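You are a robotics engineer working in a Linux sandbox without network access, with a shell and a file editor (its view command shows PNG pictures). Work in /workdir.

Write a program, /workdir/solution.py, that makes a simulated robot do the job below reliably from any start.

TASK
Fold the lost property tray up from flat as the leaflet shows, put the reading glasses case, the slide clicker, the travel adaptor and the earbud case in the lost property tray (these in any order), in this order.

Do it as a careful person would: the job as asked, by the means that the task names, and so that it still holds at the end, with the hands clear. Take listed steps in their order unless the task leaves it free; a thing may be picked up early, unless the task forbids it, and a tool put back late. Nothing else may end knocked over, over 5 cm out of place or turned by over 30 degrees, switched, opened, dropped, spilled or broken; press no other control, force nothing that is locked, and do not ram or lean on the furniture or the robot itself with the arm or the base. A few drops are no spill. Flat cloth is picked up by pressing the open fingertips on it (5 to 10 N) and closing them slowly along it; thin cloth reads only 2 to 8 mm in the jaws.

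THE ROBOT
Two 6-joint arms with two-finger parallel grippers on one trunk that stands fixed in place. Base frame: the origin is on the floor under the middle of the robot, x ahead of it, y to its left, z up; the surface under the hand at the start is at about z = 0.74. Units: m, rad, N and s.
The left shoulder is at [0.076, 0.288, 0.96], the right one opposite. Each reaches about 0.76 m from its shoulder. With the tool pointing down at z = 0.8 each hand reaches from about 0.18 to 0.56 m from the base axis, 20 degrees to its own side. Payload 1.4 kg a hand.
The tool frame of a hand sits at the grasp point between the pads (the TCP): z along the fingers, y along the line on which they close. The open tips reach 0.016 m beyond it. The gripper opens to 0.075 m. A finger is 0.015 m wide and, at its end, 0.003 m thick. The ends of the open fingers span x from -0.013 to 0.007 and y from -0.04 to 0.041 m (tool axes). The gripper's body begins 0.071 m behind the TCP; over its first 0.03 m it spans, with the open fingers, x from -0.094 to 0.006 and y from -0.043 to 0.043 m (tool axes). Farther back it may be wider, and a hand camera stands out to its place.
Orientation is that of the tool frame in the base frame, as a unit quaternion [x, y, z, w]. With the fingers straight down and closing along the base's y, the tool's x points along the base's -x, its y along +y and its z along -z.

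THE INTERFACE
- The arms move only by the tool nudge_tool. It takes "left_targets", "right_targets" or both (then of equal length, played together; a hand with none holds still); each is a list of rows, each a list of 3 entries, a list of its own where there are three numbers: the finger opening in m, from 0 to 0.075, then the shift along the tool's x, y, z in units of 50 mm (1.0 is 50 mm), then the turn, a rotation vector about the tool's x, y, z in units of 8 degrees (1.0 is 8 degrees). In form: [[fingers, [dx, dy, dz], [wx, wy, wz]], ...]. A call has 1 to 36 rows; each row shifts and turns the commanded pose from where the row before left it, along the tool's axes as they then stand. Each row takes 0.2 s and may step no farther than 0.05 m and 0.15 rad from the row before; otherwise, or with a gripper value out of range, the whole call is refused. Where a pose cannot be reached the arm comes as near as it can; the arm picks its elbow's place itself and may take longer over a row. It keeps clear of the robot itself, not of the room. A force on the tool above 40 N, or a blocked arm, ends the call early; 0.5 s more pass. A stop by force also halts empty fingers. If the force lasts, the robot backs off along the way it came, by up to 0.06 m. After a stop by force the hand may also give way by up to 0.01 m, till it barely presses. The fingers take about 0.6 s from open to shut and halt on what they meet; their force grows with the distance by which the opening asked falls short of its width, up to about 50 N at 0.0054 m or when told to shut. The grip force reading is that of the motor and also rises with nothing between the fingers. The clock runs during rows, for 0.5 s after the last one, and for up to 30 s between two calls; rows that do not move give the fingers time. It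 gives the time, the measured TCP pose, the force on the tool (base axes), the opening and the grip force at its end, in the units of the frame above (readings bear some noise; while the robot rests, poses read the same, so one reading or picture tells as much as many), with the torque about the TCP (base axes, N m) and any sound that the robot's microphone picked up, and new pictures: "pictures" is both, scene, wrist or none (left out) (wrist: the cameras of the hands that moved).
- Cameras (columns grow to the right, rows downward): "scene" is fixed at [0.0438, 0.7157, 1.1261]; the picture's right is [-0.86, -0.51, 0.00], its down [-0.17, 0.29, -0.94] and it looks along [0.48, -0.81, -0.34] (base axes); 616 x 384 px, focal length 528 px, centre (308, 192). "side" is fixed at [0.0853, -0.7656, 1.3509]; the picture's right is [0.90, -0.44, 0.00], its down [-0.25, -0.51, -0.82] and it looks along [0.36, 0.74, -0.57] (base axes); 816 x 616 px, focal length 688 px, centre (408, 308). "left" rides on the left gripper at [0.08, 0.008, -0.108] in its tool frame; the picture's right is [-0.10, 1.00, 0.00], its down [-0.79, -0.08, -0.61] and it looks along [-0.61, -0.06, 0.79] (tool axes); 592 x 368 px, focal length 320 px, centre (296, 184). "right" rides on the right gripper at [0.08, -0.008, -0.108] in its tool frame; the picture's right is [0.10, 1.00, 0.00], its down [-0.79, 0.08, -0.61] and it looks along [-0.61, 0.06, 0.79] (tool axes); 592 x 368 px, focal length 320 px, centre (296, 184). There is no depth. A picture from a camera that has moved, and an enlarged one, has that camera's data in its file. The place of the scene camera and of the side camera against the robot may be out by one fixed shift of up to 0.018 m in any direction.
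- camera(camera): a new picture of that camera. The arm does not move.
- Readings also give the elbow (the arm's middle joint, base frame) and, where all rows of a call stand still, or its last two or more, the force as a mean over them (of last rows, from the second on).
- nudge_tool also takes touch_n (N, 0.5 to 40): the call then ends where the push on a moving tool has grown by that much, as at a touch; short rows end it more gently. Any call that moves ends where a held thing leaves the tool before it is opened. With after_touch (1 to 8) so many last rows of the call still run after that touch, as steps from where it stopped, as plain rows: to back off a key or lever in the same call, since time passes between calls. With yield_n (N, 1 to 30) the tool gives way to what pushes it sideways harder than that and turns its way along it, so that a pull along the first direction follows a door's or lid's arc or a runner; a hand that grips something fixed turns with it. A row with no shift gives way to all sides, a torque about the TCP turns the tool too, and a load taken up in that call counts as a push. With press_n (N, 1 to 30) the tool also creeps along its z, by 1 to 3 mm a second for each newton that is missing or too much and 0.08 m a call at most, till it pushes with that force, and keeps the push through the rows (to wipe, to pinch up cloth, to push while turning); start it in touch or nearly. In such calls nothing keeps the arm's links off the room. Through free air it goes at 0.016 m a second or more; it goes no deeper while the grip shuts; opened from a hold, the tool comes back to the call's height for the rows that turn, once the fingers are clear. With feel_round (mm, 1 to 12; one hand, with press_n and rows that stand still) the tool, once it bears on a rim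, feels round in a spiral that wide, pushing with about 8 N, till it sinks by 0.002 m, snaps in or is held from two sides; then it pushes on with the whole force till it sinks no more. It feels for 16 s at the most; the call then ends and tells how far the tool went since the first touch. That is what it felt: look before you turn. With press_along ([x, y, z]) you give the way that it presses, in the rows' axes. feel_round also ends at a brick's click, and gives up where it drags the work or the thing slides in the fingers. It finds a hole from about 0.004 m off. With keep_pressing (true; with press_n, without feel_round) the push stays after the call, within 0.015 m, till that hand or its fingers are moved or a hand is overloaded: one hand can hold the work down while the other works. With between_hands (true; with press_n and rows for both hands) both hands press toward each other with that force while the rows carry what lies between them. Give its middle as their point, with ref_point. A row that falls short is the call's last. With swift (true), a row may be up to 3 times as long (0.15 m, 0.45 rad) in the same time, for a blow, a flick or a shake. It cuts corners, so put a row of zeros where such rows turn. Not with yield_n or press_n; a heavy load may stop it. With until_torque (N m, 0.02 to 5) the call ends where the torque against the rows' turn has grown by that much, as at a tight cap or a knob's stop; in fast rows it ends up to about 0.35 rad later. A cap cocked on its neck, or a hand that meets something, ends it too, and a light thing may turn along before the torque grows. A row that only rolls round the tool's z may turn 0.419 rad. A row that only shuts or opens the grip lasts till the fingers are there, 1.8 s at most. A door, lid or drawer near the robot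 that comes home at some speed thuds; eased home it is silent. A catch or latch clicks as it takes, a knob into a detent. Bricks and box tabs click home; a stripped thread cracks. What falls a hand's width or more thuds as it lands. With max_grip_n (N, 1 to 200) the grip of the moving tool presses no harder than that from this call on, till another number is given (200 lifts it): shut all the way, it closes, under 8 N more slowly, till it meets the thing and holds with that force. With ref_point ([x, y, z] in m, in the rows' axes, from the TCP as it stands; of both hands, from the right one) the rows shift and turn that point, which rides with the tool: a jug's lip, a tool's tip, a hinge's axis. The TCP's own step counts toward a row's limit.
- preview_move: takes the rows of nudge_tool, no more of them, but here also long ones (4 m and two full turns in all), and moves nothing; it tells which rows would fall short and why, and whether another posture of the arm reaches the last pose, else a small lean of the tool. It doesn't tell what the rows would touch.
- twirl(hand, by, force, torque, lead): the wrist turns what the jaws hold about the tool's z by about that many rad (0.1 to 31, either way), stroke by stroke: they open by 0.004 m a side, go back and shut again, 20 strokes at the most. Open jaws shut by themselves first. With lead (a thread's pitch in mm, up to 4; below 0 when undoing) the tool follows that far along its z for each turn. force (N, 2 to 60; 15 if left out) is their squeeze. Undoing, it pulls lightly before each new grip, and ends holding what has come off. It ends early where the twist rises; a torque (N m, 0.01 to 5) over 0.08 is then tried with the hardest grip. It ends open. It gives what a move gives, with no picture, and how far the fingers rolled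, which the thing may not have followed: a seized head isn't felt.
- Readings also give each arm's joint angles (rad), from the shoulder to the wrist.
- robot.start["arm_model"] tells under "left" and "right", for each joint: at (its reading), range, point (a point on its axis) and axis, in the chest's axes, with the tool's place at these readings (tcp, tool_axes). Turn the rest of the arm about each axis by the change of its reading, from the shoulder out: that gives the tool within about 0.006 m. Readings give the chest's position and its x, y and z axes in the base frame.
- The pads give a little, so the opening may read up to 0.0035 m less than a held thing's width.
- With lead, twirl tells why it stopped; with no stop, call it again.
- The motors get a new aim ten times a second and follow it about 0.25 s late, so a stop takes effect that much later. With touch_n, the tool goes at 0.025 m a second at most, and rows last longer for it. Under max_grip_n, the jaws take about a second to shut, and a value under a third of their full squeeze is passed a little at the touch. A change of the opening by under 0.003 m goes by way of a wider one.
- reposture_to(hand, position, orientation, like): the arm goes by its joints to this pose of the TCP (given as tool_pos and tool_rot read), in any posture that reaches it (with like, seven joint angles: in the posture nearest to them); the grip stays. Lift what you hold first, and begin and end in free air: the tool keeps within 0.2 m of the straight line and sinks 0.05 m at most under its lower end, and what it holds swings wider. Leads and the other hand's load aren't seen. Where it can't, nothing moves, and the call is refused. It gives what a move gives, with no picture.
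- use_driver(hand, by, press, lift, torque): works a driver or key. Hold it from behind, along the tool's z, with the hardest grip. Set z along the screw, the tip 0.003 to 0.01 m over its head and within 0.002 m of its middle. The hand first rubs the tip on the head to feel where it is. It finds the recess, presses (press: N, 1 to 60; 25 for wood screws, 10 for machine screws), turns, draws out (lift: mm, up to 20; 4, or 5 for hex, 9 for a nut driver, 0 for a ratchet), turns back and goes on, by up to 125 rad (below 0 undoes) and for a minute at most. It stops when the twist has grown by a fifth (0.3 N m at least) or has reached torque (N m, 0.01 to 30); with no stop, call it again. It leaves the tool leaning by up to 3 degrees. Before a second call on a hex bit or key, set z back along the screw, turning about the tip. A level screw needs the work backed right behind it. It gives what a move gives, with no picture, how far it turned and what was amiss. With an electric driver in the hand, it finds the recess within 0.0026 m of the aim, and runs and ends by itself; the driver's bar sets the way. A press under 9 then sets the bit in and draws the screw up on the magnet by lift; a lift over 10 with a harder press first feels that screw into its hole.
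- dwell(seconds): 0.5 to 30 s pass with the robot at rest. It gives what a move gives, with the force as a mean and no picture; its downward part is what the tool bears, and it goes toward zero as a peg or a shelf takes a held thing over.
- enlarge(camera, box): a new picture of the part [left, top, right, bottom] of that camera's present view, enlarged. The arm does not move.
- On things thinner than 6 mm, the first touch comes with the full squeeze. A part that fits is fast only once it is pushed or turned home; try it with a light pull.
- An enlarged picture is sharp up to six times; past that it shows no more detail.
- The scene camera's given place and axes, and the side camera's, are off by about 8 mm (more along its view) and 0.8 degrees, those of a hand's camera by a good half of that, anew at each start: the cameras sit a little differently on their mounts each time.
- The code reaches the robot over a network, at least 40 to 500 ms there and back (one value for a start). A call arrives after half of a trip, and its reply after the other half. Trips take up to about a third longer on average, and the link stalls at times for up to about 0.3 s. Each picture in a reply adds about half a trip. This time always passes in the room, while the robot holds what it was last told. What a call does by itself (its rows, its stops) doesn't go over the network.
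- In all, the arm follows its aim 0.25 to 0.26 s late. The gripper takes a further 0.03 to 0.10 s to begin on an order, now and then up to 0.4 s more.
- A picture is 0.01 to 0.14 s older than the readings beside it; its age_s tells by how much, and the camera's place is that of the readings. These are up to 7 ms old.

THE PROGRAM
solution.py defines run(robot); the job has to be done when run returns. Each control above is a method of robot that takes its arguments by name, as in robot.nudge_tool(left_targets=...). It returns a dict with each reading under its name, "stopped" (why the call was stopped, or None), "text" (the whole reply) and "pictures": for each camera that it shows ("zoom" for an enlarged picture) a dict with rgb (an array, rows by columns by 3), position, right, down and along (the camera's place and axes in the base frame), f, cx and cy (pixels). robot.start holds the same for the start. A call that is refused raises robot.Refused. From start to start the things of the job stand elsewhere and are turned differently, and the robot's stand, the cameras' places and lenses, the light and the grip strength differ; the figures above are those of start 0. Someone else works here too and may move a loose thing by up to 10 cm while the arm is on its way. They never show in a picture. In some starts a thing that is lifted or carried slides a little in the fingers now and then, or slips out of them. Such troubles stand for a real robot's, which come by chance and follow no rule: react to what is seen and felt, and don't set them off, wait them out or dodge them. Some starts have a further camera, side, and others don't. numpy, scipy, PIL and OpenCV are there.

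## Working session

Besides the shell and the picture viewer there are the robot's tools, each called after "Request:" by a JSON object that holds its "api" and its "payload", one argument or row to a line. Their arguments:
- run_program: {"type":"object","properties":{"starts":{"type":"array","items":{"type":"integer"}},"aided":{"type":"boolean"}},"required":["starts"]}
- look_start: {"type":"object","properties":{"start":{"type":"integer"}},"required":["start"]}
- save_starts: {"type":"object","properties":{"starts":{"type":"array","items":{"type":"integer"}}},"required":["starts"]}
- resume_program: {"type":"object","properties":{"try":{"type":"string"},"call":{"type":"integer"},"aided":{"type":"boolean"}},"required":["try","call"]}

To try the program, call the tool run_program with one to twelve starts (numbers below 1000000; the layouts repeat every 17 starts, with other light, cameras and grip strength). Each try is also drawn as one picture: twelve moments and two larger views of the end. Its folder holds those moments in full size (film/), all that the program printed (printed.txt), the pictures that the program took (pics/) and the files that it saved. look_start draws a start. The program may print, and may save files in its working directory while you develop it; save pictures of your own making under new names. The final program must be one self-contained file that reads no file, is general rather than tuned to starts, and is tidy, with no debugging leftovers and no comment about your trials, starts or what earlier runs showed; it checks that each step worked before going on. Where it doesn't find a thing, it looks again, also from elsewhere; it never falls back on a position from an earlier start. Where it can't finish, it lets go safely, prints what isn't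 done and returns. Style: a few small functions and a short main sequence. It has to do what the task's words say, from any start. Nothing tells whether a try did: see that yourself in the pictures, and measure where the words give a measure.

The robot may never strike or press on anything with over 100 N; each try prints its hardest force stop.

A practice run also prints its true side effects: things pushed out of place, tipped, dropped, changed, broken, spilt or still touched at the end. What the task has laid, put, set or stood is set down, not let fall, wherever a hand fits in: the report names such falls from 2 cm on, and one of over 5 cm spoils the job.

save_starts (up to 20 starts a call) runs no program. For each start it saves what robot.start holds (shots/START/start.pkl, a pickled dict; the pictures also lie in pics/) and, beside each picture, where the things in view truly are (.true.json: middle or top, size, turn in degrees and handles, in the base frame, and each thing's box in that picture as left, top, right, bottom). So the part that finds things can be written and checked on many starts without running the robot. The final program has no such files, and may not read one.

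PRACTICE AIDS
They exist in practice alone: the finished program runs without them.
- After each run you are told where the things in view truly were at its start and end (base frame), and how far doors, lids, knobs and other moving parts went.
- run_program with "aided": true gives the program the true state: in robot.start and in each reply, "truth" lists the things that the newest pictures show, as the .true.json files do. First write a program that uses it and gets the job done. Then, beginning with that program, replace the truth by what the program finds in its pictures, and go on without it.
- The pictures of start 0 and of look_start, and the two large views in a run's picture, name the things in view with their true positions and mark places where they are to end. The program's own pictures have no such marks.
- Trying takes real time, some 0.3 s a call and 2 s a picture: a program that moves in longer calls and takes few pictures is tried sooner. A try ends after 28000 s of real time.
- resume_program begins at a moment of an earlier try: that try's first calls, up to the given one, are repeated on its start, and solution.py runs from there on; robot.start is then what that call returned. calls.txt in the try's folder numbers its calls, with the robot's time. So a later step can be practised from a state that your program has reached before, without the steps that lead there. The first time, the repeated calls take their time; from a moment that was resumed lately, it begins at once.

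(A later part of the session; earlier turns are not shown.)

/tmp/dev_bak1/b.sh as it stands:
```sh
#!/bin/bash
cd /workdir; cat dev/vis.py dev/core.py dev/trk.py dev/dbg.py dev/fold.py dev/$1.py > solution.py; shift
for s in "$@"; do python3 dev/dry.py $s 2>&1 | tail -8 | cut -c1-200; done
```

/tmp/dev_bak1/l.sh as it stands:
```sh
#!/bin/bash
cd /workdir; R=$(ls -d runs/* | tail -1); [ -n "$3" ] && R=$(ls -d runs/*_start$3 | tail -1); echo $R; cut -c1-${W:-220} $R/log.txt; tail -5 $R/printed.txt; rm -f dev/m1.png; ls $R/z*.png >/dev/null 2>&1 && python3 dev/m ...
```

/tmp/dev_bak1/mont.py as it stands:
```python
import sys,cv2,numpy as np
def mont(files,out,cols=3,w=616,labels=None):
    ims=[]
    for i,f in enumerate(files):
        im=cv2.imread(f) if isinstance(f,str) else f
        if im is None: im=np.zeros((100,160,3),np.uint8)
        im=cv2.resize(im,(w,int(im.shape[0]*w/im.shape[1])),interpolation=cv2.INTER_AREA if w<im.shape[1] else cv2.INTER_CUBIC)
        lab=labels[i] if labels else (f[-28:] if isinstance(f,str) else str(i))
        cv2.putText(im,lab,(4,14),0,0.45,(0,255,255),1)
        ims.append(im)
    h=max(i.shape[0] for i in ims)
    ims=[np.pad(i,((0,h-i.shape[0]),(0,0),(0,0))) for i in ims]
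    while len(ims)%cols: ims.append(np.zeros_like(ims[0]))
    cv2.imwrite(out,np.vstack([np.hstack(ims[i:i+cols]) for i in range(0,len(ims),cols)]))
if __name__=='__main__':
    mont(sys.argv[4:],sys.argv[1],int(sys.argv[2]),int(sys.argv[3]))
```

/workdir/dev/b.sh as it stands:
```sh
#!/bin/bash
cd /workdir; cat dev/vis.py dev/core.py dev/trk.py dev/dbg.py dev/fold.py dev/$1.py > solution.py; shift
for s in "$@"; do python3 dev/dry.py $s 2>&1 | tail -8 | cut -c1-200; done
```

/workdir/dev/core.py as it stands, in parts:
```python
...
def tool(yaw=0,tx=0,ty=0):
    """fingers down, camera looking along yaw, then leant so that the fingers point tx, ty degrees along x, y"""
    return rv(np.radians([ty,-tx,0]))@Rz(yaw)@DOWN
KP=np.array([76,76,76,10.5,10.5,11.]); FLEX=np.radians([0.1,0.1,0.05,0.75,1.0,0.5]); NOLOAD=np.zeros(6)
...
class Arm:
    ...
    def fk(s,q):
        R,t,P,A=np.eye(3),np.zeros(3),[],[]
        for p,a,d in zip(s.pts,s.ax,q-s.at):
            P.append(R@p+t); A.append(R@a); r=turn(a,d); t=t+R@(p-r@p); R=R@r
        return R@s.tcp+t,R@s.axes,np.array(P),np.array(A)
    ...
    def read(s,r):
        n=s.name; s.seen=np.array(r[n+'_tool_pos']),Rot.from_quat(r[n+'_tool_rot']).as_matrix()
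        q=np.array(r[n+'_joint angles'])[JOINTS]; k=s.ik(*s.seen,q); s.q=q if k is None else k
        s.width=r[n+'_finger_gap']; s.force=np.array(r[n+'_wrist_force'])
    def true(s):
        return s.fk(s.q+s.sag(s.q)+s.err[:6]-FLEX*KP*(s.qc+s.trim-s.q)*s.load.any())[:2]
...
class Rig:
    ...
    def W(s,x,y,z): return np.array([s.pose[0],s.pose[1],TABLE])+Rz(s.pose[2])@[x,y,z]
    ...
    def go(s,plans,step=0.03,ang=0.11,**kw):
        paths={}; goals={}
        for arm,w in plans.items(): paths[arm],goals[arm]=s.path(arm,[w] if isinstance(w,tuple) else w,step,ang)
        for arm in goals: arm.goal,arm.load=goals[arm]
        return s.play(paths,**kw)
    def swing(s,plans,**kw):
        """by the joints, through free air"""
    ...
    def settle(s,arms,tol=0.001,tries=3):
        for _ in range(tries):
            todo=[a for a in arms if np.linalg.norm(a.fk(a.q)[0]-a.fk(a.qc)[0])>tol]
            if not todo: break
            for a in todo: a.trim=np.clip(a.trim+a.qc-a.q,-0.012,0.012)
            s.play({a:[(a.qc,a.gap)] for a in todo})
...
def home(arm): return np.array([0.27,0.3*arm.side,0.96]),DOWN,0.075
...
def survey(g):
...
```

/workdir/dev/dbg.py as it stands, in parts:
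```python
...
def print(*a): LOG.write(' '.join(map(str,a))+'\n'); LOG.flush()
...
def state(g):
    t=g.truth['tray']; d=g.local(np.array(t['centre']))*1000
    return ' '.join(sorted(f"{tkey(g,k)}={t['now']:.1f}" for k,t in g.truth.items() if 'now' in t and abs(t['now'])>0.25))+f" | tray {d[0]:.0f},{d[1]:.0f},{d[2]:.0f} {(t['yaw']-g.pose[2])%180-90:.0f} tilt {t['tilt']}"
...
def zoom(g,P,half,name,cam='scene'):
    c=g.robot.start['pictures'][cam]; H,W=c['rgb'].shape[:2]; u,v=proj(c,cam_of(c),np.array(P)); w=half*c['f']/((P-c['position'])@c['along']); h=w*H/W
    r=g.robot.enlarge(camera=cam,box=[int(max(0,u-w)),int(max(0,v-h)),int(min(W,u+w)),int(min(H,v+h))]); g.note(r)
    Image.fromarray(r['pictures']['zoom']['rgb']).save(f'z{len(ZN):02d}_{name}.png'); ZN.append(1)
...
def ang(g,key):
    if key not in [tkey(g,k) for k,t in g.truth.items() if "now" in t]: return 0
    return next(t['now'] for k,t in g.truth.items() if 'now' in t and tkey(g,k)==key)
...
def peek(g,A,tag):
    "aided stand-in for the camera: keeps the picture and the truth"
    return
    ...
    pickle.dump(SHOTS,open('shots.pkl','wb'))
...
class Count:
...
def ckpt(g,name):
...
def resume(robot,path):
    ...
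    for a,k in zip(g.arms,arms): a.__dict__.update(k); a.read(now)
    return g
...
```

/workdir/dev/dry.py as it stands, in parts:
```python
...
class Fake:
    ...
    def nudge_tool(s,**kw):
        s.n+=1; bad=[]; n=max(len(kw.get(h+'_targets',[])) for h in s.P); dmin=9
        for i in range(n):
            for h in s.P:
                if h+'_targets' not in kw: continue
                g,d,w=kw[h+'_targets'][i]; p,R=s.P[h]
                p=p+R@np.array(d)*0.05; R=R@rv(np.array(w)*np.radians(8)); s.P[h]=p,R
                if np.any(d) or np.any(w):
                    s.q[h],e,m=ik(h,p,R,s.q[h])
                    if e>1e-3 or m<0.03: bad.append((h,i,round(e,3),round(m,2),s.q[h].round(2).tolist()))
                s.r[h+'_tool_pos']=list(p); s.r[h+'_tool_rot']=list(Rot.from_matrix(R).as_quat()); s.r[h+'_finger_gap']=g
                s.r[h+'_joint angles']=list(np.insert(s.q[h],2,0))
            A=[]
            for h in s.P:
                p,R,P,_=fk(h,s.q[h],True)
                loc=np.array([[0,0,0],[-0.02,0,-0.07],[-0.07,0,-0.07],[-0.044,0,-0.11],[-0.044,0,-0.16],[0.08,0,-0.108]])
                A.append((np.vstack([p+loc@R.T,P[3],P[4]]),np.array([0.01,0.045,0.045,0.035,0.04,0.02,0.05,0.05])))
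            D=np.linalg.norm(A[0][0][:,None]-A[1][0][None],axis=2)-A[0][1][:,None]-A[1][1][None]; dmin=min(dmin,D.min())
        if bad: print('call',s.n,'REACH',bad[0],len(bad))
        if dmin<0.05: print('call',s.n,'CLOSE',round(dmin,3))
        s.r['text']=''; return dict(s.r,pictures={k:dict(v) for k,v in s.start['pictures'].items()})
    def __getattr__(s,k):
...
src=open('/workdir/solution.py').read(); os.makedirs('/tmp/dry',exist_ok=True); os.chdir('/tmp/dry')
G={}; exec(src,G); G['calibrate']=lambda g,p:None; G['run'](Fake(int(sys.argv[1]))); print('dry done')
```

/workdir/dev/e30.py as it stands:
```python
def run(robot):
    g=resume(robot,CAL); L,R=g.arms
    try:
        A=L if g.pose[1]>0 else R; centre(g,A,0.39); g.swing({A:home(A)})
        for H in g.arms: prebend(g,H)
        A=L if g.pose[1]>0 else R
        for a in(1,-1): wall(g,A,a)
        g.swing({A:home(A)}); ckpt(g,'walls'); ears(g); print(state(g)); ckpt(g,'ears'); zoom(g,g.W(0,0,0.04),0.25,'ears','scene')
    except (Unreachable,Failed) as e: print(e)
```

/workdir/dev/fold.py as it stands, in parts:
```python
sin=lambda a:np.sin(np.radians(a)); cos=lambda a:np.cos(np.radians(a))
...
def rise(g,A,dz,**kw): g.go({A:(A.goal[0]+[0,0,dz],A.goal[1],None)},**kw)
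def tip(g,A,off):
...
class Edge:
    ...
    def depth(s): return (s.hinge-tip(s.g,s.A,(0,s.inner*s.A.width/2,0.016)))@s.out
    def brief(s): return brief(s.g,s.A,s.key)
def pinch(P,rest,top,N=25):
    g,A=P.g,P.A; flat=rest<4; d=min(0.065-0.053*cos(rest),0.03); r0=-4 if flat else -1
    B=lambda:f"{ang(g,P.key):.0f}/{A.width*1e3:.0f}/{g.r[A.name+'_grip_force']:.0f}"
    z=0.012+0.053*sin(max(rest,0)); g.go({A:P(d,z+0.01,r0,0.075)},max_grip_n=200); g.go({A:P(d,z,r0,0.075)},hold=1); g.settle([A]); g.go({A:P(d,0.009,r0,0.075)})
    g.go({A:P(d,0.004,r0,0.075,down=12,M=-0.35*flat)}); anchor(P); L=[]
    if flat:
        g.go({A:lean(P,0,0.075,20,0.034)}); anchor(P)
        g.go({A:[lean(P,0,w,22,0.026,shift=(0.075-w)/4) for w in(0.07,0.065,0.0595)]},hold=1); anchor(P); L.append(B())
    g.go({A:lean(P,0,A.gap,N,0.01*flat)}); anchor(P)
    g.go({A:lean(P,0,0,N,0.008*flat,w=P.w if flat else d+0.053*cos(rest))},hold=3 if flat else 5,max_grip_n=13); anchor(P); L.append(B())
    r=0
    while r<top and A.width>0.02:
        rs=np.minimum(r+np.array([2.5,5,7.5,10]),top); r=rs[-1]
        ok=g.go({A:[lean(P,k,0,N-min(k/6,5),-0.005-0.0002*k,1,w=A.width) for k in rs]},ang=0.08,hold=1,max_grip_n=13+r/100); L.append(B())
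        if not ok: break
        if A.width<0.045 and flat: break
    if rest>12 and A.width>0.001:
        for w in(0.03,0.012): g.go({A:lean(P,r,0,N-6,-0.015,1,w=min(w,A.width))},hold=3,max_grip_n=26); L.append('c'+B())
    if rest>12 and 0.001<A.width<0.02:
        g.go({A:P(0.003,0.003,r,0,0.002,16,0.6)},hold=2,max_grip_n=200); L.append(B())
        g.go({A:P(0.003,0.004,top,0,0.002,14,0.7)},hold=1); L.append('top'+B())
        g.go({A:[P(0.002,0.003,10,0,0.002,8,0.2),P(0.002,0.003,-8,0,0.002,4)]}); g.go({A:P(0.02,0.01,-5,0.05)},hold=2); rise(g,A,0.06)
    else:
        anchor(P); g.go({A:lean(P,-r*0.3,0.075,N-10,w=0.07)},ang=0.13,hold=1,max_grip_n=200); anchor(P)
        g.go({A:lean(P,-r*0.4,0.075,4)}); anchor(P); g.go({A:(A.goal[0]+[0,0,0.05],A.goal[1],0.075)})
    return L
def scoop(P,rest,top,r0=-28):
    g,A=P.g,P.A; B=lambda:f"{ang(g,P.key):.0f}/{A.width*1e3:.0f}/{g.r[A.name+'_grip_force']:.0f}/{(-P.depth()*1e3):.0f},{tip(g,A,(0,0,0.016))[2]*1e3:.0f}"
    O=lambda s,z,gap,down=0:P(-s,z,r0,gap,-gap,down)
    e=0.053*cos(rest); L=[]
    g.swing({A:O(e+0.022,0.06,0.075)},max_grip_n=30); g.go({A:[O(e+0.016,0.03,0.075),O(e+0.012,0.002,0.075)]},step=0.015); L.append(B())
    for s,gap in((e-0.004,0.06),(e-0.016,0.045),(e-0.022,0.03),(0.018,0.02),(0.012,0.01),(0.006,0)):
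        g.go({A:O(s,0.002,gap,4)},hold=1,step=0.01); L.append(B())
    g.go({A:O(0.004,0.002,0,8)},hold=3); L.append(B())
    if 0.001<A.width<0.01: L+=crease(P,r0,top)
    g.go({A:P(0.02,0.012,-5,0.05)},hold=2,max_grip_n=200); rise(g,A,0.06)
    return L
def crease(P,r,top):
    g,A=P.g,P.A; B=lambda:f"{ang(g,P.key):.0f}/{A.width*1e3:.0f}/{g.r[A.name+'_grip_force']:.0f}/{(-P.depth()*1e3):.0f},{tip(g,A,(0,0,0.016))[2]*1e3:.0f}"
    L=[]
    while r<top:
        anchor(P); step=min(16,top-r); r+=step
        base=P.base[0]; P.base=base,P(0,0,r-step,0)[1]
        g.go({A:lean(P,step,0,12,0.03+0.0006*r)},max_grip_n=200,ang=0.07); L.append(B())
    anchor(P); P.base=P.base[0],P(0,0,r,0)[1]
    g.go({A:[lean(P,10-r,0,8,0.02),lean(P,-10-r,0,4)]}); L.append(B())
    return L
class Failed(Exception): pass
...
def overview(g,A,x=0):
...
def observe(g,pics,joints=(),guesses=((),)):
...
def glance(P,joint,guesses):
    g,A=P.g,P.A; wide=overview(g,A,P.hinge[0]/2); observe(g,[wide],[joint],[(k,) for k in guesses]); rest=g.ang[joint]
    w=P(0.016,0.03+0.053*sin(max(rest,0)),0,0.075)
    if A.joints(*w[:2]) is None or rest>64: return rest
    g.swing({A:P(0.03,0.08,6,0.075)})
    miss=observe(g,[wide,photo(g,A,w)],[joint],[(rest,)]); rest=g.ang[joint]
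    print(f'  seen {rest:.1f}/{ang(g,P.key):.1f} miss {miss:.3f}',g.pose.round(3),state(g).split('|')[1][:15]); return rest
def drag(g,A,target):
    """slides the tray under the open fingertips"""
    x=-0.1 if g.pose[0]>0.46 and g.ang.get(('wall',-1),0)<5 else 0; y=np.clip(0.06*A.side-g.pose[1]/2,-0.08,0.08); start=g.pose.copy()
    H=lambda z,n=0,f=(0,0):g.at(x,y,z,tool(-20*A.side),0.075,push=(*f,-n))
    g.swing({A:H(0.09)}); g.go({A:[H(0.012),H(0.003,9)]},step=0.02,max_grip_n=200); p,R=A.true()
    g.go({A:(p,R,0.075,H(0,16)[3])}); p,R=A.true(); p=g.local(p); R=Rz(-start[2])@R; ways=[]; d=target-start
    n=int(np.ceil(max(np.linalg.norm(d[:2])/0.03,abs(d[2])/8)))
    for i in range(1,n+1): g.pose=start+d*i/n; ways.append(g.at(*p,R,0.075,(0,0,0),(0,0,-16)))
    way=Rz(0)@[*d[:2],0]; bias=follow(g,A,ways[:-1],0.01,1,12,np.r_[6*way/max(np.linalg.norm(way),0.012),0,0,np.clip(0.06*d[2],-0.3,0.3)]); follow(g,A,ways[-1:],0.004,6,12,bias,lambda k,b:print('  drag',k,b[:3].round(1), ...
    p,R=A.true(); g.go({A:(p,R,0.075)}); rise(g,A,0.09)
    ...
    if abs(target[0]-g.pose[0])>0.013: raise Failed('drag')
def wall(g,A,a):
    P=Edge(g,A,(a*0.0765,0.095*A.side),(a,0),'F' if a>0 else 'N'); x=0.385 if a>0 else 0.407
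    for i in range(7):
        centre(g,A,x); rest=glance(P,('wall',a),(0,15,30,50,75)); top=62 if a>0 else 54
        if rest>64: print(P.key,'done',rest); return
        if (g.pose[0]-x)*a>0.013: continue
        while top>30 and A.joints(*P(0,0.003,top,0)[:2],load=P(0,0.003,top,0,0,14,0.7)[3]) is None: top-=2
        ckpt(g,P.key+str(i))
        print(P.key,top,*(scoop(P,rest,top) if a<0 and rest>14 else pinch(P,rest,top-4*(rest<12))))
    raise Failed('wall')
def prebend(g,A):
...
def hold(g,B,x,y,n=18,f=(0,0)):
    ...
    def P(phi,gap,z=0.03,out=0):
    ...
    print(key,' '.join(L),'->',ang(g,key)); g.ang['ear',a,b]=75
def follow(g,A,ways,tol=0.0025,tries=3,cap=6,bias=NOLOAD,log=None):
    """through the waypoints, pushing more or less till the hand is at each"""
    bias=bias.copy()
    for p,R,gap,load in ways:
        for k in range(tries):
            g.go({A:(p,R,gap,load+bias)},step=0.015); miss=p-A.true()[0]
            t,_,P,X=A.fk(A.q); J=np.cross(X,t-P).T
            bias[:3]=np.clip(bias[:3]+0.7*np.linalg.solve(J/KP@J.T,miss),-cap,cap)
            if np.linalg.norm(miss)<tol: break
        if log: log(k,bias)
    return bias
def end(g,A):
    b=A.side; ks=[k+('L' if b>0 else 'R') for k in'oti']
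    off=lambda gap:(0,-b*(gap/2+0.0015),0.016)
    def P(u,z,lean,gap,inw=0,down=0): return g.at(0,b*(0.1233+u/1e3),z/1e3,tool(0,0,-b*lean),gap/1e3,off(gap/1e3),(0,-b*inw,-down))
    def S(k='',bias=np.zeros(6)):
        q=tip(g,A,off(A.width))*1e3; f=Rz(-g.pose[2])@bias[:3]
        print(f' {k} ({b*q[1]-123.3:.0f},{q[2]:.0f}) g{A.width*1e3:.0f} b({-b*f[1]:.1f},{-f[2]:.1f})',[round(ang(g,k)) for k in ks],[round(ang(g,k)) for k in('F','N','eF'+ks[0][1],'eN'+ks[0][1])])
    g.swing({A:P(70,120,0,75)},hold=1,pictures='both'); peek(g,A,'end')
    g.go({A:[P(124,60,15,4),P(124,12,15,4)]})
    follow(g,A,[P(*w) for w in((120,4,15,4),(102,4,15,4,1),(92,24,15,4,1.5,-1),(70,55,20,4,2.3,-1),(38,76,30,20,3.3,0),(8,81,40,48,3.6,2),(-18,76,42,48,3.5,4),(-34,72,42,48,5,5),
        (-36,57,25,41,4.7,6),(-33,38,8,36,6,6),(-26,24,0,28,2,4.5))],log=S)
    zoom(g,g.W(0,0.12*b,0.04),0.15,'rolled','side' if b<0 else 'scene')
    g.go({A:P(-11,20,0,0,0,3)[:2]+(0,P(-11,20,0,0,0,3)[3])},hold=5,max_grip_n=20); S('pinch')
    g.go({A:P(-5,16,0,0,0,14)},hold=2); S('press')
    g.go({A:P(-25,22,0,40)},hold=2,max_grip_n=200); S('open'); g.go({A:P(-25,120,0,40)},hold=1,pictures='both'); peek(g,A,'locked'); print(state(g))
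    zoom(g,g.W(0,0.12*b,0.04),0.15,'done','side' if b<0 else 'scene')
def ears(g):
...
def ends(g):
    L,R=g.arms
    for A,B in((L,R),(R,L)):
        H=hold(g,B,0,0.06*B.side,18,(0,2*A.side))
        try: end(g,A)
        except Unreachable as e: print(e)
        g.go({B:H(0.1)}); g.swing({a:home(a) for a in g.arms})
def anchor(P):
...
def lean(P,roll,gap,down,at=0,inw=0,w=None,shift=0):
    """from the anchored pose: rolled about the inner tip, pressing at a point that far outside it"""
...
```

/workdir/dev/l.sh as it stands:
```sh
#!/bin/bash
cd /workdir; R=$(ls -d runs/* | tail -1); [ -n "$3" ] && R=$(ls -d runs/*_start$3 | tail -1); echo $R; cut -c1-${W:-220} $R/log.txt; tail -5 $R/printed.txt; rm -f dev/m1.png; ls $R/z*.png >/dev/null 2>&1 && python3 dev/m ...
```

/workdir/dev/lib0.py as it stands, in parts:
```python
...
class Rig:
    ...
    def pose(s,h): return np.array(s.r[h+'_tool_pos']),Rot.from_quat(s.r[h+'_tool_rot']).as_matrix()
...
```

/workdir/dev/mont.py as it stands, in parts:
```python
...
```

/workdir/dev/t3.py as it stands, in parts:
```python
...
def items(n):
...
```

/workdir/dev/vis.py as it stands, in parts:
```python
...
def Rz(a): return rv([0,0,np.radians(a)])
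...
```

```bash
cd /workdir; python3 - <<'E'
s=open('dev/fold.py').read()
a=s.index('def pinch'); b=s.index('def scoop')
s=s[:a]+'''def pinch(P,rest,top,N=25,once=False):
    g,A=P.g,P.A; d=0.011; r0=-4; span=0.053*cos(max(rest-5,0))
    B=lambda:f"{ang(g,P.key):.0f}/{A.width*1e3:.0f}/{g.r[A.name+'_grip_force']:.0f}"
    z=0.012+0.053*sin(max(rest,0)); g.go({A:P(d,z+0.01,r0,0.075)},max_grip_n=200); g.go({A:P(d,z,r0,0.075)},hold=1); g.settle([A]); g.go({A:P(d,0.009,r0,0.075)})
    g.go({A:P(d,0.004,r0,0.075,down=12,M=-0.35)}); anchor(P); L=[]
    g.go({A:lean(P,0,0.075,20,0.034)}); anchor(P)
    g.go({A:[lean(P,0,w,22,0.026,shift=min((0.075-w)/4,0.005)) for w in np.linspace(0.07,span+0.0065,3)]},hold=1); anchor(P); L.append(B())
    g.go({A:lean(P,0,A.gap,N,0.01)}); anchor(P)
    g.go({A:lean(P,0,0,N,0.008)},hold=3,max_grip_n=13); anchor(P); L.append(B())
    r=0
    while r<top and A.width>0.02:
        rs=np.minimum(r+np.array([2.5,5,7.5,10]),top); r=rs[-1]; last=A.width
        ok=g.go({A:[lean(P,k,0,N-min(k/6,5),-0.005-0.0002*k,1,w=A.width) for k in rs]},ang=0.08,hold=1,max_grip_n=13+r/100); L.append(B())
        if not ok or rest<20 and A.width<0.044: break
    if rest>20 and 0.001<A.width<0.043:
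        for _ in range(5):
            anchor(P); g.go({A:lean(P,0,0,12,-0.005,w=max(A.width-0.006,0))},hold=2,max_grip_n=26); L.append('c'+B())
            if A.width<0.008: break
    if rest>20 and 0.001<A.width<0.008:
        L+=crease(P,P.roll(),top); g.go({A:P(0.02,0.012,-5,0.05)},hold=2,max_grip_n=200); rise(g,A,0.06)
    else:
        anchor(P); g.go({A:lean(P,-r*0.3,0.075,N-10,w=0.07)},ang=0.13,hold=1,max_grip_n=200); anchor(P)
        g.go({A:lean(P,-r*0.4,0.075,4)}); anchor(P); g.go({A:(A.goal[0]+[0,0,0.05],A.goal[1],0.075)})
    return L
'''+s[b:]
s=s.replace("    def brief(s)","    def roll(s): return np.degrees(np.arcsin(s.A.true()[1][:,2]@Rz(s.g.pose[2])@s.out))\n    def brief(s)")
a=s.index('def drag'); b=s.index('def wall')
s=s[:a]+'''def finger(g,A,x,y,z,push=0):
    """the shut fingertips on a point of the tray, leant away from the shoulder as far as the reach asks"""
    p=g.W(x,y,z); way=(p-A.pts[1])[:2]; far=np.linalg.norm(way); tilt=np.clip(200*(far-0.38),0,35)*way/far
    R=tool(-15*A.side,tilt[0],tilt[1]-8*A.side); return p-R@[0,0,0.016],R,0.004,np.r_[0,0,-push,0,0,0]
def drag(g,target):
    """slides the tray under the fingertips of both hands"""
    start=g.pose.copy(); d=target-start; x=np.clip(0.42-start[0],-0.055,0); spot={A:(x,0.1*A.side) for A in g.arms}
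    g.swing({A:finger(g,A,*spot[A],0.1) for A in g.arms},max_grip_n=200)
    g.go({A:[finger(g,A,*spot[A],0.012),finger(g,A,*spot[A],0.003,9)] for A in g.arms},step=0.02)
    spot={A:tip(g,A,(0,0,0.016)) for A in g.arms}; n=int(np.ceil(max(np.linalg.norm(d[:2])/0.025,abs(d[2])/8))); bias={A:np.zeros(6) for A in g.arms}
    for i in range(1,n+1):
        g.pose=start+d*i/n; follow(g,{A:finger(g,A,*spot[A],9) for A in g.arms},bias,0.004 if i==n else 0.012,12)
    g.go({A:(*A.true(),None) for A in g.arms}); g.go({A:(A.goal[0]+[0,0,0.09],A.goal[1],None) for A in g.arms}); g.swing({A:home(A) for A in g.arms})
def centre(g,A,x,slack=0.011):
    for _ in range(3):
        target=np.array([x,np.clip(g.pose[1],-0.04,0.04),0])
        if (np.abs(target-g.pose)<[slack,0.02,5]).all(): return
        g.swing({A:home(A)}); drag(g,target); observe(g,[overview(g,A)]); print('drag',target,g.pose.round(3))
    if abs(target[0]-g.pose[0])>slack+0.003: raise Failed('drag')
'''+s[b:]
a=s.index('def follow'); b=s.index('def end(')
s=s[:a]+'''def follow(g,aims,bias,tol=0.0025,tries=3,cap=10):
    """to the aims, pushing more or less till the hands are there; bias keeps the extra push"""
    for k in range(tries):
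        was={A:A.true()[0] for A in aims}; g.go({A:(p,R,gap,load+bias[A]) for A,(p,R,gap,load) in aims.items()},step=0.015); done=True
        for A,w in aims.items():
            now=A.true()[0]; miss=w[0]-now; far=np.linalg.norm(miss); t,_,P,X=A.fk(A.q); J=np.cross(X,t-P).T
            if far<tol: continue
            gain=max(0.8,0.008/far) if np.linalg.norm(now-was[A])<0.0015 else 0.8; done=False
            bias[A][:3]=np.clip(bias[A][:3]+gain*np.linalg.solve(J/KP@J.T,miss),-cap,cap)
        if done: break
    if DEBUG: print('   follow',k,[(bias[A][:3].round(1).tolist(),((w[0]-A.true()[0])*1e3).round().tolist()) for A,w in aims.items()])
    return done
DEBUG=1
'''+s[b:]
s=s.replace("def wall(g,A,a):","def wall(g,A,a,x=None):").replace("x=0.385 if a>0 else 0.407","x=x or (0.385 if a>0 else 0.407)")
open('dev/fold.py','w').write(s)
E
dev/b.sh e30
```

```text
(no output)
```

Request:
{"api": "resume_program", "payload": {
  "try": "041_start4",
  "call": 13,
  "aided": true
}}

```text
start 4: the program ran to its end; ended at 335 s after 202 calls; force stops 1, the hardest at 40 N; side effects: none; picture: runs/043_start4/film.png
truly, at the start (base frame, m): lost property tray middle [0.401, -0.001, 0.741], turned 97.0 degrees; reading glasses case middle [0.439, 0.33, 0.756], turned -54.0 degrees; lost property tray inside top [0.397, -0.002, 0.743], turned 97.0 degrees; slide clicker middle [0.426, -0.485, 0.75], turned 120.0 degrees; travel adaptor middle [0.309, -0.352, 0.759], turned -102.0 degrees; earbud case middle [0.292, 0.314, 0.752], turned 23.0 degrees; lost property tray right back ear middle [0.282, 0.14, 0.741], turned to 0.0 degrees (shut 90.0, open 0.0); lost property tray right outer wall middle [0.384, 0.148, 0.741], turned to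 0.0 degrees (shut 90.0, open 0.0); lost property tray right wall top middle [0.38, 0.177, 0.741], turned to 0.0 degrees (shut 90.0, open 0.0); lost property tray right inner wall middle [0.377, 0.207, 0.741], turned to 0.0 degrees (shut 90.0, open 0.0); lost property tray back wall middle [0.299, -0.013, 0.741], turned to 0.0 degrees (shut 90.0, open 0.0); lost property tray right front ear middle [0.485, 0.164, 0.741], turned to 0.0 degrees (shut 90.0, open 0.0); lost property tray left back ear middle [0.318, -0.166, 0.741], turned to 0.0 degrees (shut 90.0, open 0.0); lost property tray front wall middle [0.504, 0.011, 0.741], turned to 0.0 degrees (shut 90.0, open 0.0); lost property tray left wall top middle [0.422, -0.18, 0.741], turned to 0.0 degrees (shut 90.0, open 0.0); lost property tray left outer wall middle [0.419, -0.15, 0.741], turned to 0.0 degrees (shut 90.0, open 0.0)
truly, at the end (base frame, m): lost property tray middle [0.389, 0.008, 0.741], turned 90.0 degrees; reading glasses case middle [0.439, 0.33, 0.756], turned -54.0 degrees; lost property tray inside top [0.385, 0.008, 0.743], turned 90.0 degrees; slide clicker middle [0.426, -0.485, 0.75], turned 120.0 degrees; travel adaptor middle [0.309, -0.352, 0.759], turned -102.0 degrees; earbud case middle [0.292, 0.314, 0.752], turned 23.0 degrees; lost property tray left front ear middle [0.473, -0.146, 0.766], turned to -1.3 degrees (shut 90.0, open 0.0); lost property tray front wall middle [0.473, 0.008, 0.767], turned to 73.7 degrees (shut 90.0, open 0.0); lost property tray left outer wall middle [0.389, -0.142, 0.742], turned to 0.6 degrees (shut 90.0, open 0.0); lost property tray left wall top middle [0.389, -0.172, 0.742], turned to 0.8 degrees (shut 90.0, open 0.0); lost property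 tray left inner wall middle [0.389, -0.201, 0.748], turned to 10.3 degrees (shut 90.0, open 0.0); lost property tray left back ear middle [0.287, -0.147, 0.743], turned to 1.0 degrees (shut 90.0, open 0.0); lost property tray back wall middle [0.286, 0.008, 0.742], turned to 1.2 degrees (shut 90.0, open 0.0); card tray leaflet middle [0.706, -0.111, 0.873], turned -80.0 degrees; lost property tray right inner wall middle [0.388, 0.217, 0.747], turned to 10.2 degrees (shut 90.0, open 0.0); lost property tray right back ear middle [0.287, 0.162, 0.742], turned to 0.0 degrees (shut 90.0, open 0.0)
truly, parts that move: lost property tray right back ear turns from 90 (shut) to 0 (open) degrees: 0 at the start, 0 to 0.1 on the way, 0 at the end; lost property tray right outer wall turns from 90 (shut) to 0 (open) degrees: 0 at the start, -0.2 to 0.3 on the way, 0.1 at the end; lost property tray right wall top turns from 90 (shut) to 0 (open) degrees: 0 at the start, 0 to 15.1 on the way, 1.3 at the end; lost property tray right inner wall turns from 90 (shut) to 0 (open) degrees: 0 at the start, -0.4 to 31.5 on the way, 10.2 at the end; lost property tray back wall turns from 90 (shut) to 0 (open) degrees: 0 at the start, 0 to 1.4 on the way, 1.2 at the end; lost property tray right front ear turns from 90 (shut) to 0 (open) degrees: 0 at the start, -6.1 to 0.1 on the way, -1.2 at the end; lost property tray left back ear turns from 90 (shut) to 0 (open) degrees: 0 at the start, 0 to 1.1 on the way, 1 at the end; lost property tray front wall turns from 90 (shut) to 0 (open) degrees: 0 at the start, 0 to 138 on the way, 73.7 at the end
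```

```bash
cd /workdir; dev/l.sh 2 500
```

```text
runs/043_start4
   follow 3 [([4.1, 0.8, -1.4], [0.0, -1.0, -0.0]), ([-4.7, -0.6, 2.3], [1.0, 1.0, -0.0])]
drag [ 0.39   -0.0026  0.    ] [ 0.389 -0.002  4.196]
  seen 1.9/-0.0 miss 0.023 [ 0.39  -0.003  4.324]  tray 9,0,1 -0 
iL -0/60/5 -0/59/9 5/59/10 11/58/10 18/54/6 31/53/10
  seen 14.4/10.2 miss 0.023 [0.388 0.002 4.213]  tray 10,-0,2 -
  seen 1.5/0.0 miss 0.019 [0.388 0.002 4.005]  tray 10,0,2 -0
iR -0/61/7 -0/59/10 5/59/11 11/58/11 20/53/11 32/53/11
  seen 13.0/10.2 miss 0.017 [ 0.389 -0.004  3.997]  tray 9,1,2 0 t
  seen 0.1/0.0 miss 0.010 [ 0.388 -0.003  4.053]  tray 10,0,2 -0
CKPT F0 78
STOP the force on the tool passed i []
F 62 0/60/1 0/54/9 10/52/12 0/18/0
  seen -1.0/0.1 miss 0.009 [ 0.394 -0.003  4.641]  tray 11,-0,1 -
CKPT F1 95
F 62 0/59/0 0/53/12 8/52/11 18/52/9 5/37/0
  seen 6.5/5.1 miss 0.010 [ 0.4   -0.003  5.136]  tray 9,-0,1 -0
   follow 2 [([-2.1, 0.3, 0.7], [-4.0, 1.0, -1.0]), ([-4.4, 0.0, 2.0], [-0.0, -2.0, -1.0])]
drag [ 0.385  -0.0025  0.    ] [ 0.39  -0.003  2.736]
  seen 6.5/5.3 miss 0.010 [ 0.391 -0.003  2.466]  tray 10,0,1 -0
CKPT F3 128
STOP the arm was blocked; the comma []
F 62 5/60/0 6/57/11 16/56/8 27/55/14 34/50/16 44/49/17 23/44/0
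  seen 24.7/22.1 miss 0.008 [ 0.394 -0.002  2.153]  tray 10,1,1 -0
CKPT F4 150
STOP the arm was blocked (hand on s []
F 62 22/56/0 20/49/14 26/48/13 36/48/13 46/48/11 56/48/9 69/43/5
  seen 34.0/32.5 miss 0.009 [ 0.4   -0.001  1.719]  tray 10,1,1 -1
   follow 11 [([-6.1, -0.6, 1.3], [4.0, -1.0, -0.0]), ([4.5, -2.5, -5.1], [8.0, -0.0, -1.0])]
drag [ 0.385  -0.0009  0.    ] [0.384 0.    0.342]
  seen 34.6/32.4 miss 0.008 [ 0.383  0.    -0.01 ]  tray 10,2,1 0 
CKPT F6 194
F 62 32/52/0 33/43/9 50/37/8 75/26/10 98/14/10 c110/3/24 120/3/60/-3,6 134/4/60/-6,8 138/6/60/-6,7 80/2/60/-5,4
wall
```

```bash
cd /workdir; python3 - <<'E'
s=open('dev/fold.py').read()
s=s.replace("lean(P,step,0,12,0.03+0.0006*r)","lean(P,step,0,12,-0.042-0.00035*r)").replace("lean(P,10-r,0,8,0.02)","lean(P,10-r,0,8,-0.02)")
s=s.replace("for i in range(7):\n        centre","for i in range(12):\n        centre").replace("0.004 if i==n else 0.012,12)","0.005 if i==n else 0.012,8)")
open('dev/fold.py','w').write(s)
open('dev/e30.py','w').write('''def run(robot):
    g=resume(robot,'/workdir/runs/043_start4/F6.pkl'); L,R=g.arms
    try:
        A=R; P=Edge(g,A,(0.0765,0.095*A.side),(1,0),'F'); print(*pinch(P,34.6,62))
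        for a in(1,-1): wall(g,A,a)
        g.swing({A:home(A)}); ckpt(g,'walls'); ears(g); print(state(g)); ckpt(g,'ears'); zoom(g,g.W(0,0,0.04),0.25,'ears','scene')
    except (Unreachable,Failed) as e: print(e)
''')
E
dev/b.sh e30
```

```text
(no output)
```

Request:
{"api": "resume_program", "payload": {
  "try": "043_start4",
  "call": 194,
  "aided": true
}}

```text
start 4: the program ran to its end; ended at 321 s after 14 calls; force stops 0; side effects: none; picture: runs/044_start4/film.png
truly, at the start (base frame, m): lost property tray middle [0.401, -0.001, 0.741], turned 97.0 degrees; reading glasses case middle [0.439, 0.33, 0.756], turned -54.0 degrees; lost property tray inside top [0.397, -0.002, 0.743], turned 97.0 degrees; slide clicker middle [0.426, -0.485, 0.75], turned 120.0 degrees; travel adaptor middle [0.309, -0.352, 0.759], turned -102.0 degrees; earbud case middle [0.292, 0.314, 0.752], turned 23.0 degrees; lost property tray right back ear middle [0.282, 0.14, 0.741], turned to 0.0 degrees (shut 90.0, open 0.0); lost property tray right outer wall middle [0.384, 0.148, 0.741], turned to 0.0 degrees (shut 90.0, open 0.0); lost property tray right wall top middle [0.38, 0.177, 0.741], turned to 0.0 degrees (shut 90.0, open 0.0); lost property tray right inner wall middle [0.377, 0.207, 0.741], turned to 0.0 degrees (shut 90.0, open 0.0); lost property tray back wall middle [0.299, -0.013, 0.741], turned to 0.0 degrees (shut 90.0, open 0.0); lost property tray right front ear middle [0.485, 0.164, 0.741], turned to 0.0 degrees (shut 90.0, open 0.0); lost property tray left back ear middle [0.318, -0.166, 0.741], turned to 0.0 degrees (shut 90.0, open 0.0); lost property tray front wall middle [0.504, 0.011, 0.741], turned to 0.0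 degrees (shut 90.0, open 0.0); lost property tray left wall top middle [0.422, -0.18, 0.741], turned to 0.0 degrees (shut 90.0, open 0.0); lost property tray left outer wall middle [0.419, -0.15, 0.741], turned to 0.0 degrees (shut 90.0, open 0.0)
truly, at the end (base frame, m): lost property tray middle [0.328, -0.047, 0.742], turned 84.0 degrees; reading glasses case middle [0.439, 0.33, 0.756], turned -54.0 degrees; lost property tray inside top [0.324, -0.046, 0.743], turned 84.0 degrees; slide clicker middle [0.426, -0.485, 0.75], turned 120.0 degrees; travel adaptor middle [0.309, -0.352, 0.759], turned -102.0 degrees; earbud case middle [0.292, 0.314, 0.752], turned 23.0 degrees; card tray leaflet middle [0.706, -0.111, 0.873], turned -80.0 degrees; lost property tray front wall middle [0.43, -0.058, 0.742], turned to 0.0 degrees (shut 90.0, open 0.0); lost property tray left front ear middle [0.412, -0.211, 0.742], turned to 0.3 degrees (shut 90.0, open 0.0); lost property tray right inner wall middle [0.35, 0.161, 0.747], turned to 9.0 degrees (shut 90.0, open 0.0); lost property tray right front ear middle [0.445, 0.096, 0.742], turned to 0.2 degrees (shut 90.0, open 0.0); lost property tray right wall top middle [0.347, 0.132, 0.742], turned to 2.0 degrees (shut 90.0, open 0.0); lost property tray left outer wall middle [0.312, -0.196, 0.742], turned to -0.0 degrees (shut 90.0, open 0.0); lost property tray right back ear middle [0.243, 0.117, 0.742], turned to 0.1 degrees (shut 90.0, open 0.0); lost property tray left wall top middle [0.309, -0.226, 0.742], turned to 0.6 degrees (shut 90.0, open 0.0); lost property tray right outer wall middle [0.343, 0.102, 0.742], turned to -0.0 degrees (shut 90.0, open 0.0)
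truly, parts that move: lost property tray right back ear turns from 90 (shut) to 0 (open) degrees: 0 at the start, 0 to 0.1 on the way, 0.1 at the end; lost property tray right outer wall turns from 90 (shut) to 0 (open) degrees: 0 at the start, -0.2 to 0.1 on the way, -0 at the end; lost property tray right wall top turns from 90 (shut) to 0 (open) degrees: 0 at the start, 0 to 14.8 on the way, 2 at the end; lost property tray right inner wall turns from 90 (shut) to 0 (open) degrees: 0 at the start, -0.1 to 30.3 on the way, 9 at the end; lost property tray back wall turns from 90 (shut) to 0 (open) degrees: 0 at the start, 0 to 0 on the way, 0 at the end; lost property tray right front ear turns from 90 (shut) to 0 (open) degrees: 0 at the start, 0 to 0.3 on the way, 0.2 at the end; lost property tray left back ear turns from 90 (shut) to 0 (open) degrees: 0 at the start, 0 to 0.3 on the way, 0.2 at the end; lost property tray front wall turns from 90 (shut) to 0 (open) degrees: 0 at the start, -0.2 to 0.1 on the way, 0 at the end
```

```bash
cd /workdir; dev/l.sh 2 500
```

```text
runs/044_start4
right hand cannot reach [ 0.555 -0.116  0.818]
```

```bash
cd /workdir; head -4 runs/043_start4/calls.txt; sed -n '12,15p' runs/043_start4/calls.txt; tail -2 runs/043_start4/calls.txt; wc -l runs/04[1-4]*/calls.txt; sed -n '1,3p;193,196p' runs/044_start4/calls.txt; sed -n '193,196p' runs/043_start4/calls.txt; sed -n 12,15p runs/041_start4/calls.txt
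```

```text
1 2.2 s nudge_tool
2 4.4 s nudge_tool
3 6.7 s nudge_tool
4 9.0 s nudge_tool
12 27.8 s nudge_tool
13 29.5 s nudge_tool
14 30.5 s nudge_tool
15 32.7 s nudge_tool
214 334.2 s nudge_tool
215 335.2 s nudge_tool
  275 runs/041_start4/calls.txt
  311 runs/042_start4/calls.txt
  215 runs/043_start4/calls.txt
  208 runs/044_start4/calls.txt
 1009 total
1 2.2 s nudge_tool
2 4.4 s nudge_tool
3 6.7 s nudge_tool
193 303.8 s nudge_tool
194 305.0 s nudge_tool
195 305.9 s nudge_tool
196 306.9 s nudge_tool
193 306.5 s nudge_tool
194 307.7 s nudge_tool
195 308.6 s nudge_tool
196 309.6 s nudge_tool
12 27.8 s nudge_tool
13 29.9 s nudge_tool
14 34.2 s nudge_tool
15 36.1 s nudge_tool
```

```bash
cd /workdir; python3 - <<'E'
s=open('dev/fold.py').read()
s=s.replace("""    follow(g,A,[P(*w) for w in((120,4,15,4),(102,4,15,4,1),(92,24,15,4,1.5,-1),(70,55,20,4,2.3,-1),(38,76,30,20,3.3,0),(8,81,40,48,3.6,2),(-18,76,42,48,3.5,4),(-34,72,42,48,5,5),
        (-36,57,25,41,4.7,6),(-33,38,8,36,6,6),(-26,24,0,28,2,4.5))],log=S)
""","""    bias={A:np.zeros(6)}
    for i,w in enumerate(((120,4,15,4),(102,4,15,4,1),(92,24,15,4,1.5,-1),(70,55,20,4,2.3,-1),(38,76,30,20,3.3,0),(8,81,40,48,3.6,2),(-18,76,42,48,3.5,4),(-34,72,42,48,5,5),
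        (-36,57,25,41,4.7,6),(-33,38,8,36,6,6),(-26,24,0,28,2,4.5))):
        follow(g,{A:P(*w)},bias,0.004,3,6); S(w[:2],bias[A])
        if i in(3,5,7,9): zoom(g,g.W(0,0.13*b,0.05),0.15,f'e{i}','side' if b<0 else 'scene')
""").replace("DEBUG=1","DEBUG=0").replace("        ckpt(g,P.key+str(i))\n","")
s=s.replace("g.swing({A:P(70,120,0,75)},hold=1,pictures='both'); peek(g,A,'end')","g.swing({A:P(110,120,0,75)},hold=1,pictures='both')")
s=s.replace("    print(f'  seen","    if DEBUG or abs(rest-ang(g,P.key))>5 or miss>0.04: print(f'  seen")
s=s.replace("        H=hold(g,B,0,0.06*B.side,18,(0,2*A.side))","        print('look',observe(g,[overview(g,A)]),g.pose); g.swing({A:home(A)}); H=hold(g,B,0,0.06*B.side,18,(0,2*A.side))")
open('dev/fold.py','w').write(s)
open('dev/e30.py','w').write('''def run(robot):
    g=Rig(Count(robot)); survey(g); L,R=g.arms; ckpt(g,'cal')
    try:
        A=L if g.pose[1]>0 else R; centre(g,A,0.39); g.swing({A:home(A)})
        for H in g.arms: prebend(g,H)
        A=L if g.pose[1]>0 else R
        for a in(1,-1): wall(g,A,a)
        g.swing({A:home(A)}); ckpt(g,'walls'); ears(g); print(state(g)); ckpt(g,'ears'); zoom(g,g.W(0,0,0.04),0.25,'ears','scene'); ends(g)
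    except (Unreachable,Failed) as e: print(e)
''')
E
dev/b.sh e30
```

```text
(no output)
```

Request:
{"api": "run_program", "payload": {
  "starts": [4],
  "aided": true
}}

```text
start 4: the program crashed; ended at 62 s after 29 calls; force stops 0; side effects: none; picture: runs/045_start4/film.png
truly, at the start (base frame, m): lost property tray middle [0.401, -0.001, 0.741], turned 97.0 degrees; reading glasses case middle [0.439, 0.33, 0.756], turned -54.0 degrees; lost property tray inside top [0.397, -0.002, 0.743], turned 97.0 degrees; slide clicker middle [0.426, -0.485, 0.75], turned 120.0 degrees; travel adaptor middle [0.309, -0.352, 0.759], turned -102.0 degrees; earbud case middle [0.292, 0.314, 0.752], turned 23.0 degrees; lost property tray right back ear middle [0.282, 0.14, 0.741], turned to 0.0 degrees (shut 90.0, open 0.0); lost property tray right outer wall middle [0.384, 0.148, 0.741], turned to 0.0 degrees (shut 90.0, open 0.0); lost property tray right wall top middle [0.38, 0.177, 0.741], turned to 0.0 degrees (shut 90.0, open 0.0); lost property tray right inner wall middle [0.377, 0.207, 0.741], turned to 0.0 degrees (shut 90.0, open 0.0); lost property tray back wall middle [0.299, -0.013, 0.741], turned to 0.0 degrees (shut 90.0, open 0.0); lost property tray right front ear middle [0.485, 0.164, 0.741], turned to 0.0 degrees (shut 90.0, open 0.0); lost property tray left back ear middle [0.318, -0.166, 0.741], turned to 0.0 degrees (shut 90.0, open 0.0); lost property tray front wall middle [0.504, 0.011, 0.741], turned to 0.0 degrees (shut 90.0, open 0.0); lost property tray left wall top middle [0.422, -0.18, 0.741], turned to 0.0 degrees (shut 90.0, open 0.0); lost property tray left outer wall middle [0.419, -0.15,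 0.741], turned to 0.0 degrees (shut 90.0, open 0.0)
truly, at the end (base frame, m): lost property tray middle [0.399, -0.002, 0.741], turned 93.0 degrees; reading glasses case middle [0.439, 0.33, 0.756], turned -54.0 degrees; lost property tray inside top [0.395, -0.002, 0.743], turned 93.0 degrees; slide clicker middle [0.426, -0.485, 0.75], turned 120.0 degrees; travel adaptor middle [0.309, -0.352, 0.759], turned -102.0 degrees; earbud case middle [0.292, 0.314, 0.752], turned 23.0 degrees; lost property tray right inner wall middle [0.388, 0.207, 0.742], turned to -0.0 degrees (shut 90.0, open 0.0); lost property tray right wall top middle [0.39, 0.178, 0.742], turned to -0.0 degrees (shut 90.0, open 0.0); lost property tray right outer wall middle [0.392, 0.148, 0.742], turned to 0.1 degrees (shut 90.0, open 0.0); lost property tray right front ear middle [0.493, 0.158, 0.742], turned to 0.1 degrees (shut 90.0, open 0.0); lost property tray right back ear middle [0.29, 0.147, 0.742], turned to 0.0 degrees (shut 90.0, open 0.0); lost property tray front wall middle [0.502, 0.004, 0.742], turned to 0.0 degrees (shut 90.0, open 0.0); lost property tray back wall middle [0.296, -0.007, 0.742], turned to 0.0 degrees (shut 90.0, open 0.0); lost property tray left back ear middle [0.306, -0.161, 0.742], turned to 0.0 degrees (shut 90.0, open 0.0); lost property tray left inner wall middle [0.41, -0.211, 0.742], turned to -0.0 degrees (shut 90.0, open 0.0); lost property tray left wall top middle [0.409, -0.181, 0.742], turned to -0.0 degrees (shut 90.0, open 0.0)
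truly, parts that move: lost property tray right back ear turns from 90 (shut) to 0 (open) degrees: 0 at the start, 0 to 0 on the way, 0 at the end; lost property tray right outer wall turns from 90 (shut) to 0 (open) degrees: 0 at the start, 0 to 0.1 on the way, 0.1 at the end; lost property tray right wall top turns from 90 (shut) to 0 (open) degrees: 0 at the start, 0 to 0 on the way, -0 at the end; lost property tray right inner wall turns from 90 (shut) to 0 (open) degrees: 0 at the start, 0 to 0 on the way, -0 at the end; lost property tray back wall turns from 90 (shut) to 0 (open) degrees: 0 at the start, 0 to 0 on the way, 0 at the end; lost property tray right front ear turns from 90 (shut) to 0 (open) degrees: 0 at the start, 0 to 0.1 on the way, 0.1 at the end; lost property tray left back ear turns from 90 (shut) to 0 (open) degrees: 0 at the start, 0 to 0 on the way, 0 at the end; lost property tray front wall turns from 90 (shut) to 0 (open) degrees: 0 at the start, 0 to 0 on the way, 0 at the end
Traceback (most recent call last):
  File "solution.py", line 593, in run
    for H in g.arms: prebend(g,H)
                     ~~~~~~~^^^^^
  File "solution.py", line 517, in prebend
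    if glance(P,('inner',b),(0,12))>6: break
       ^^^^^^^^^^^^^^^^^^^^^^^^^^^^^^
TypeError: '>' not supported between instances of 'NoneType' and 'int'
```

```bash
cd /workdir; dev/l.sh 4 400
```

```text
runs/045_start4
CAL [ 0.3919 -0.0027  7.0414] 1462 1625 0.2 [2, 2]
CKPT cal 13
drag [ 0.39   -0.0027  0.    ] [ 0.39  -0.003  3.486]
                     ~~~~~~~^^^^^
  File "solution.py", line 517, in prebend
    if glance(P,('inner',b),(0,12))>6: break
       ^^^^^^^^^^^^^^^^^^^^^^^^^^^^^^
TypeError: '>' not supported between instances of 'NoneType' and 'int'
```

```bash
cd /workdir; python3 - <<'E'
s=open('dev/fold.py').read()
s=s.replace("state(g).split('|')[1][:15]); return rest","state(g).split('|')[1][:15])\n    return rest")
open('dev/fold.py','w').write(s)
s=open('dev/dry.py').read()
s=s.replace("G['calibrate']=lambda g,p:None;","G['calibrate']=lambda g,p:None; G['keepshots']=lambda *a:0; G['refine']=lambda pics,pose,ang,joints=(),*a,**k:(0.01,pose,{**ang,**{j:ang.get(j,-6)+(2.5 if ang.get(j,0)<8 else 9) for j in joints}});")
s=s.replace("s.r['text']=''; return dict(s.r,","s.r['text']=''; s.r['stopped']=None; return dict(s.r,").replace("print('dry done')","print('dry done',open('log.txt').read()[-150:])")
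open('dev/dry.py','w').write(s)
E
dev/b.sh e30 4
```

```text
dry done ,1 7 
iR 0/60/0 0/0/0
iR 0/60/0 0/0/0
  seen 9.0/0.0 miss 0.010 [ 0.39  -0.005  0.   ]  tray 11,4,1 7 
right hand cannot reach [ 0.421 -0.134  0.428]
```

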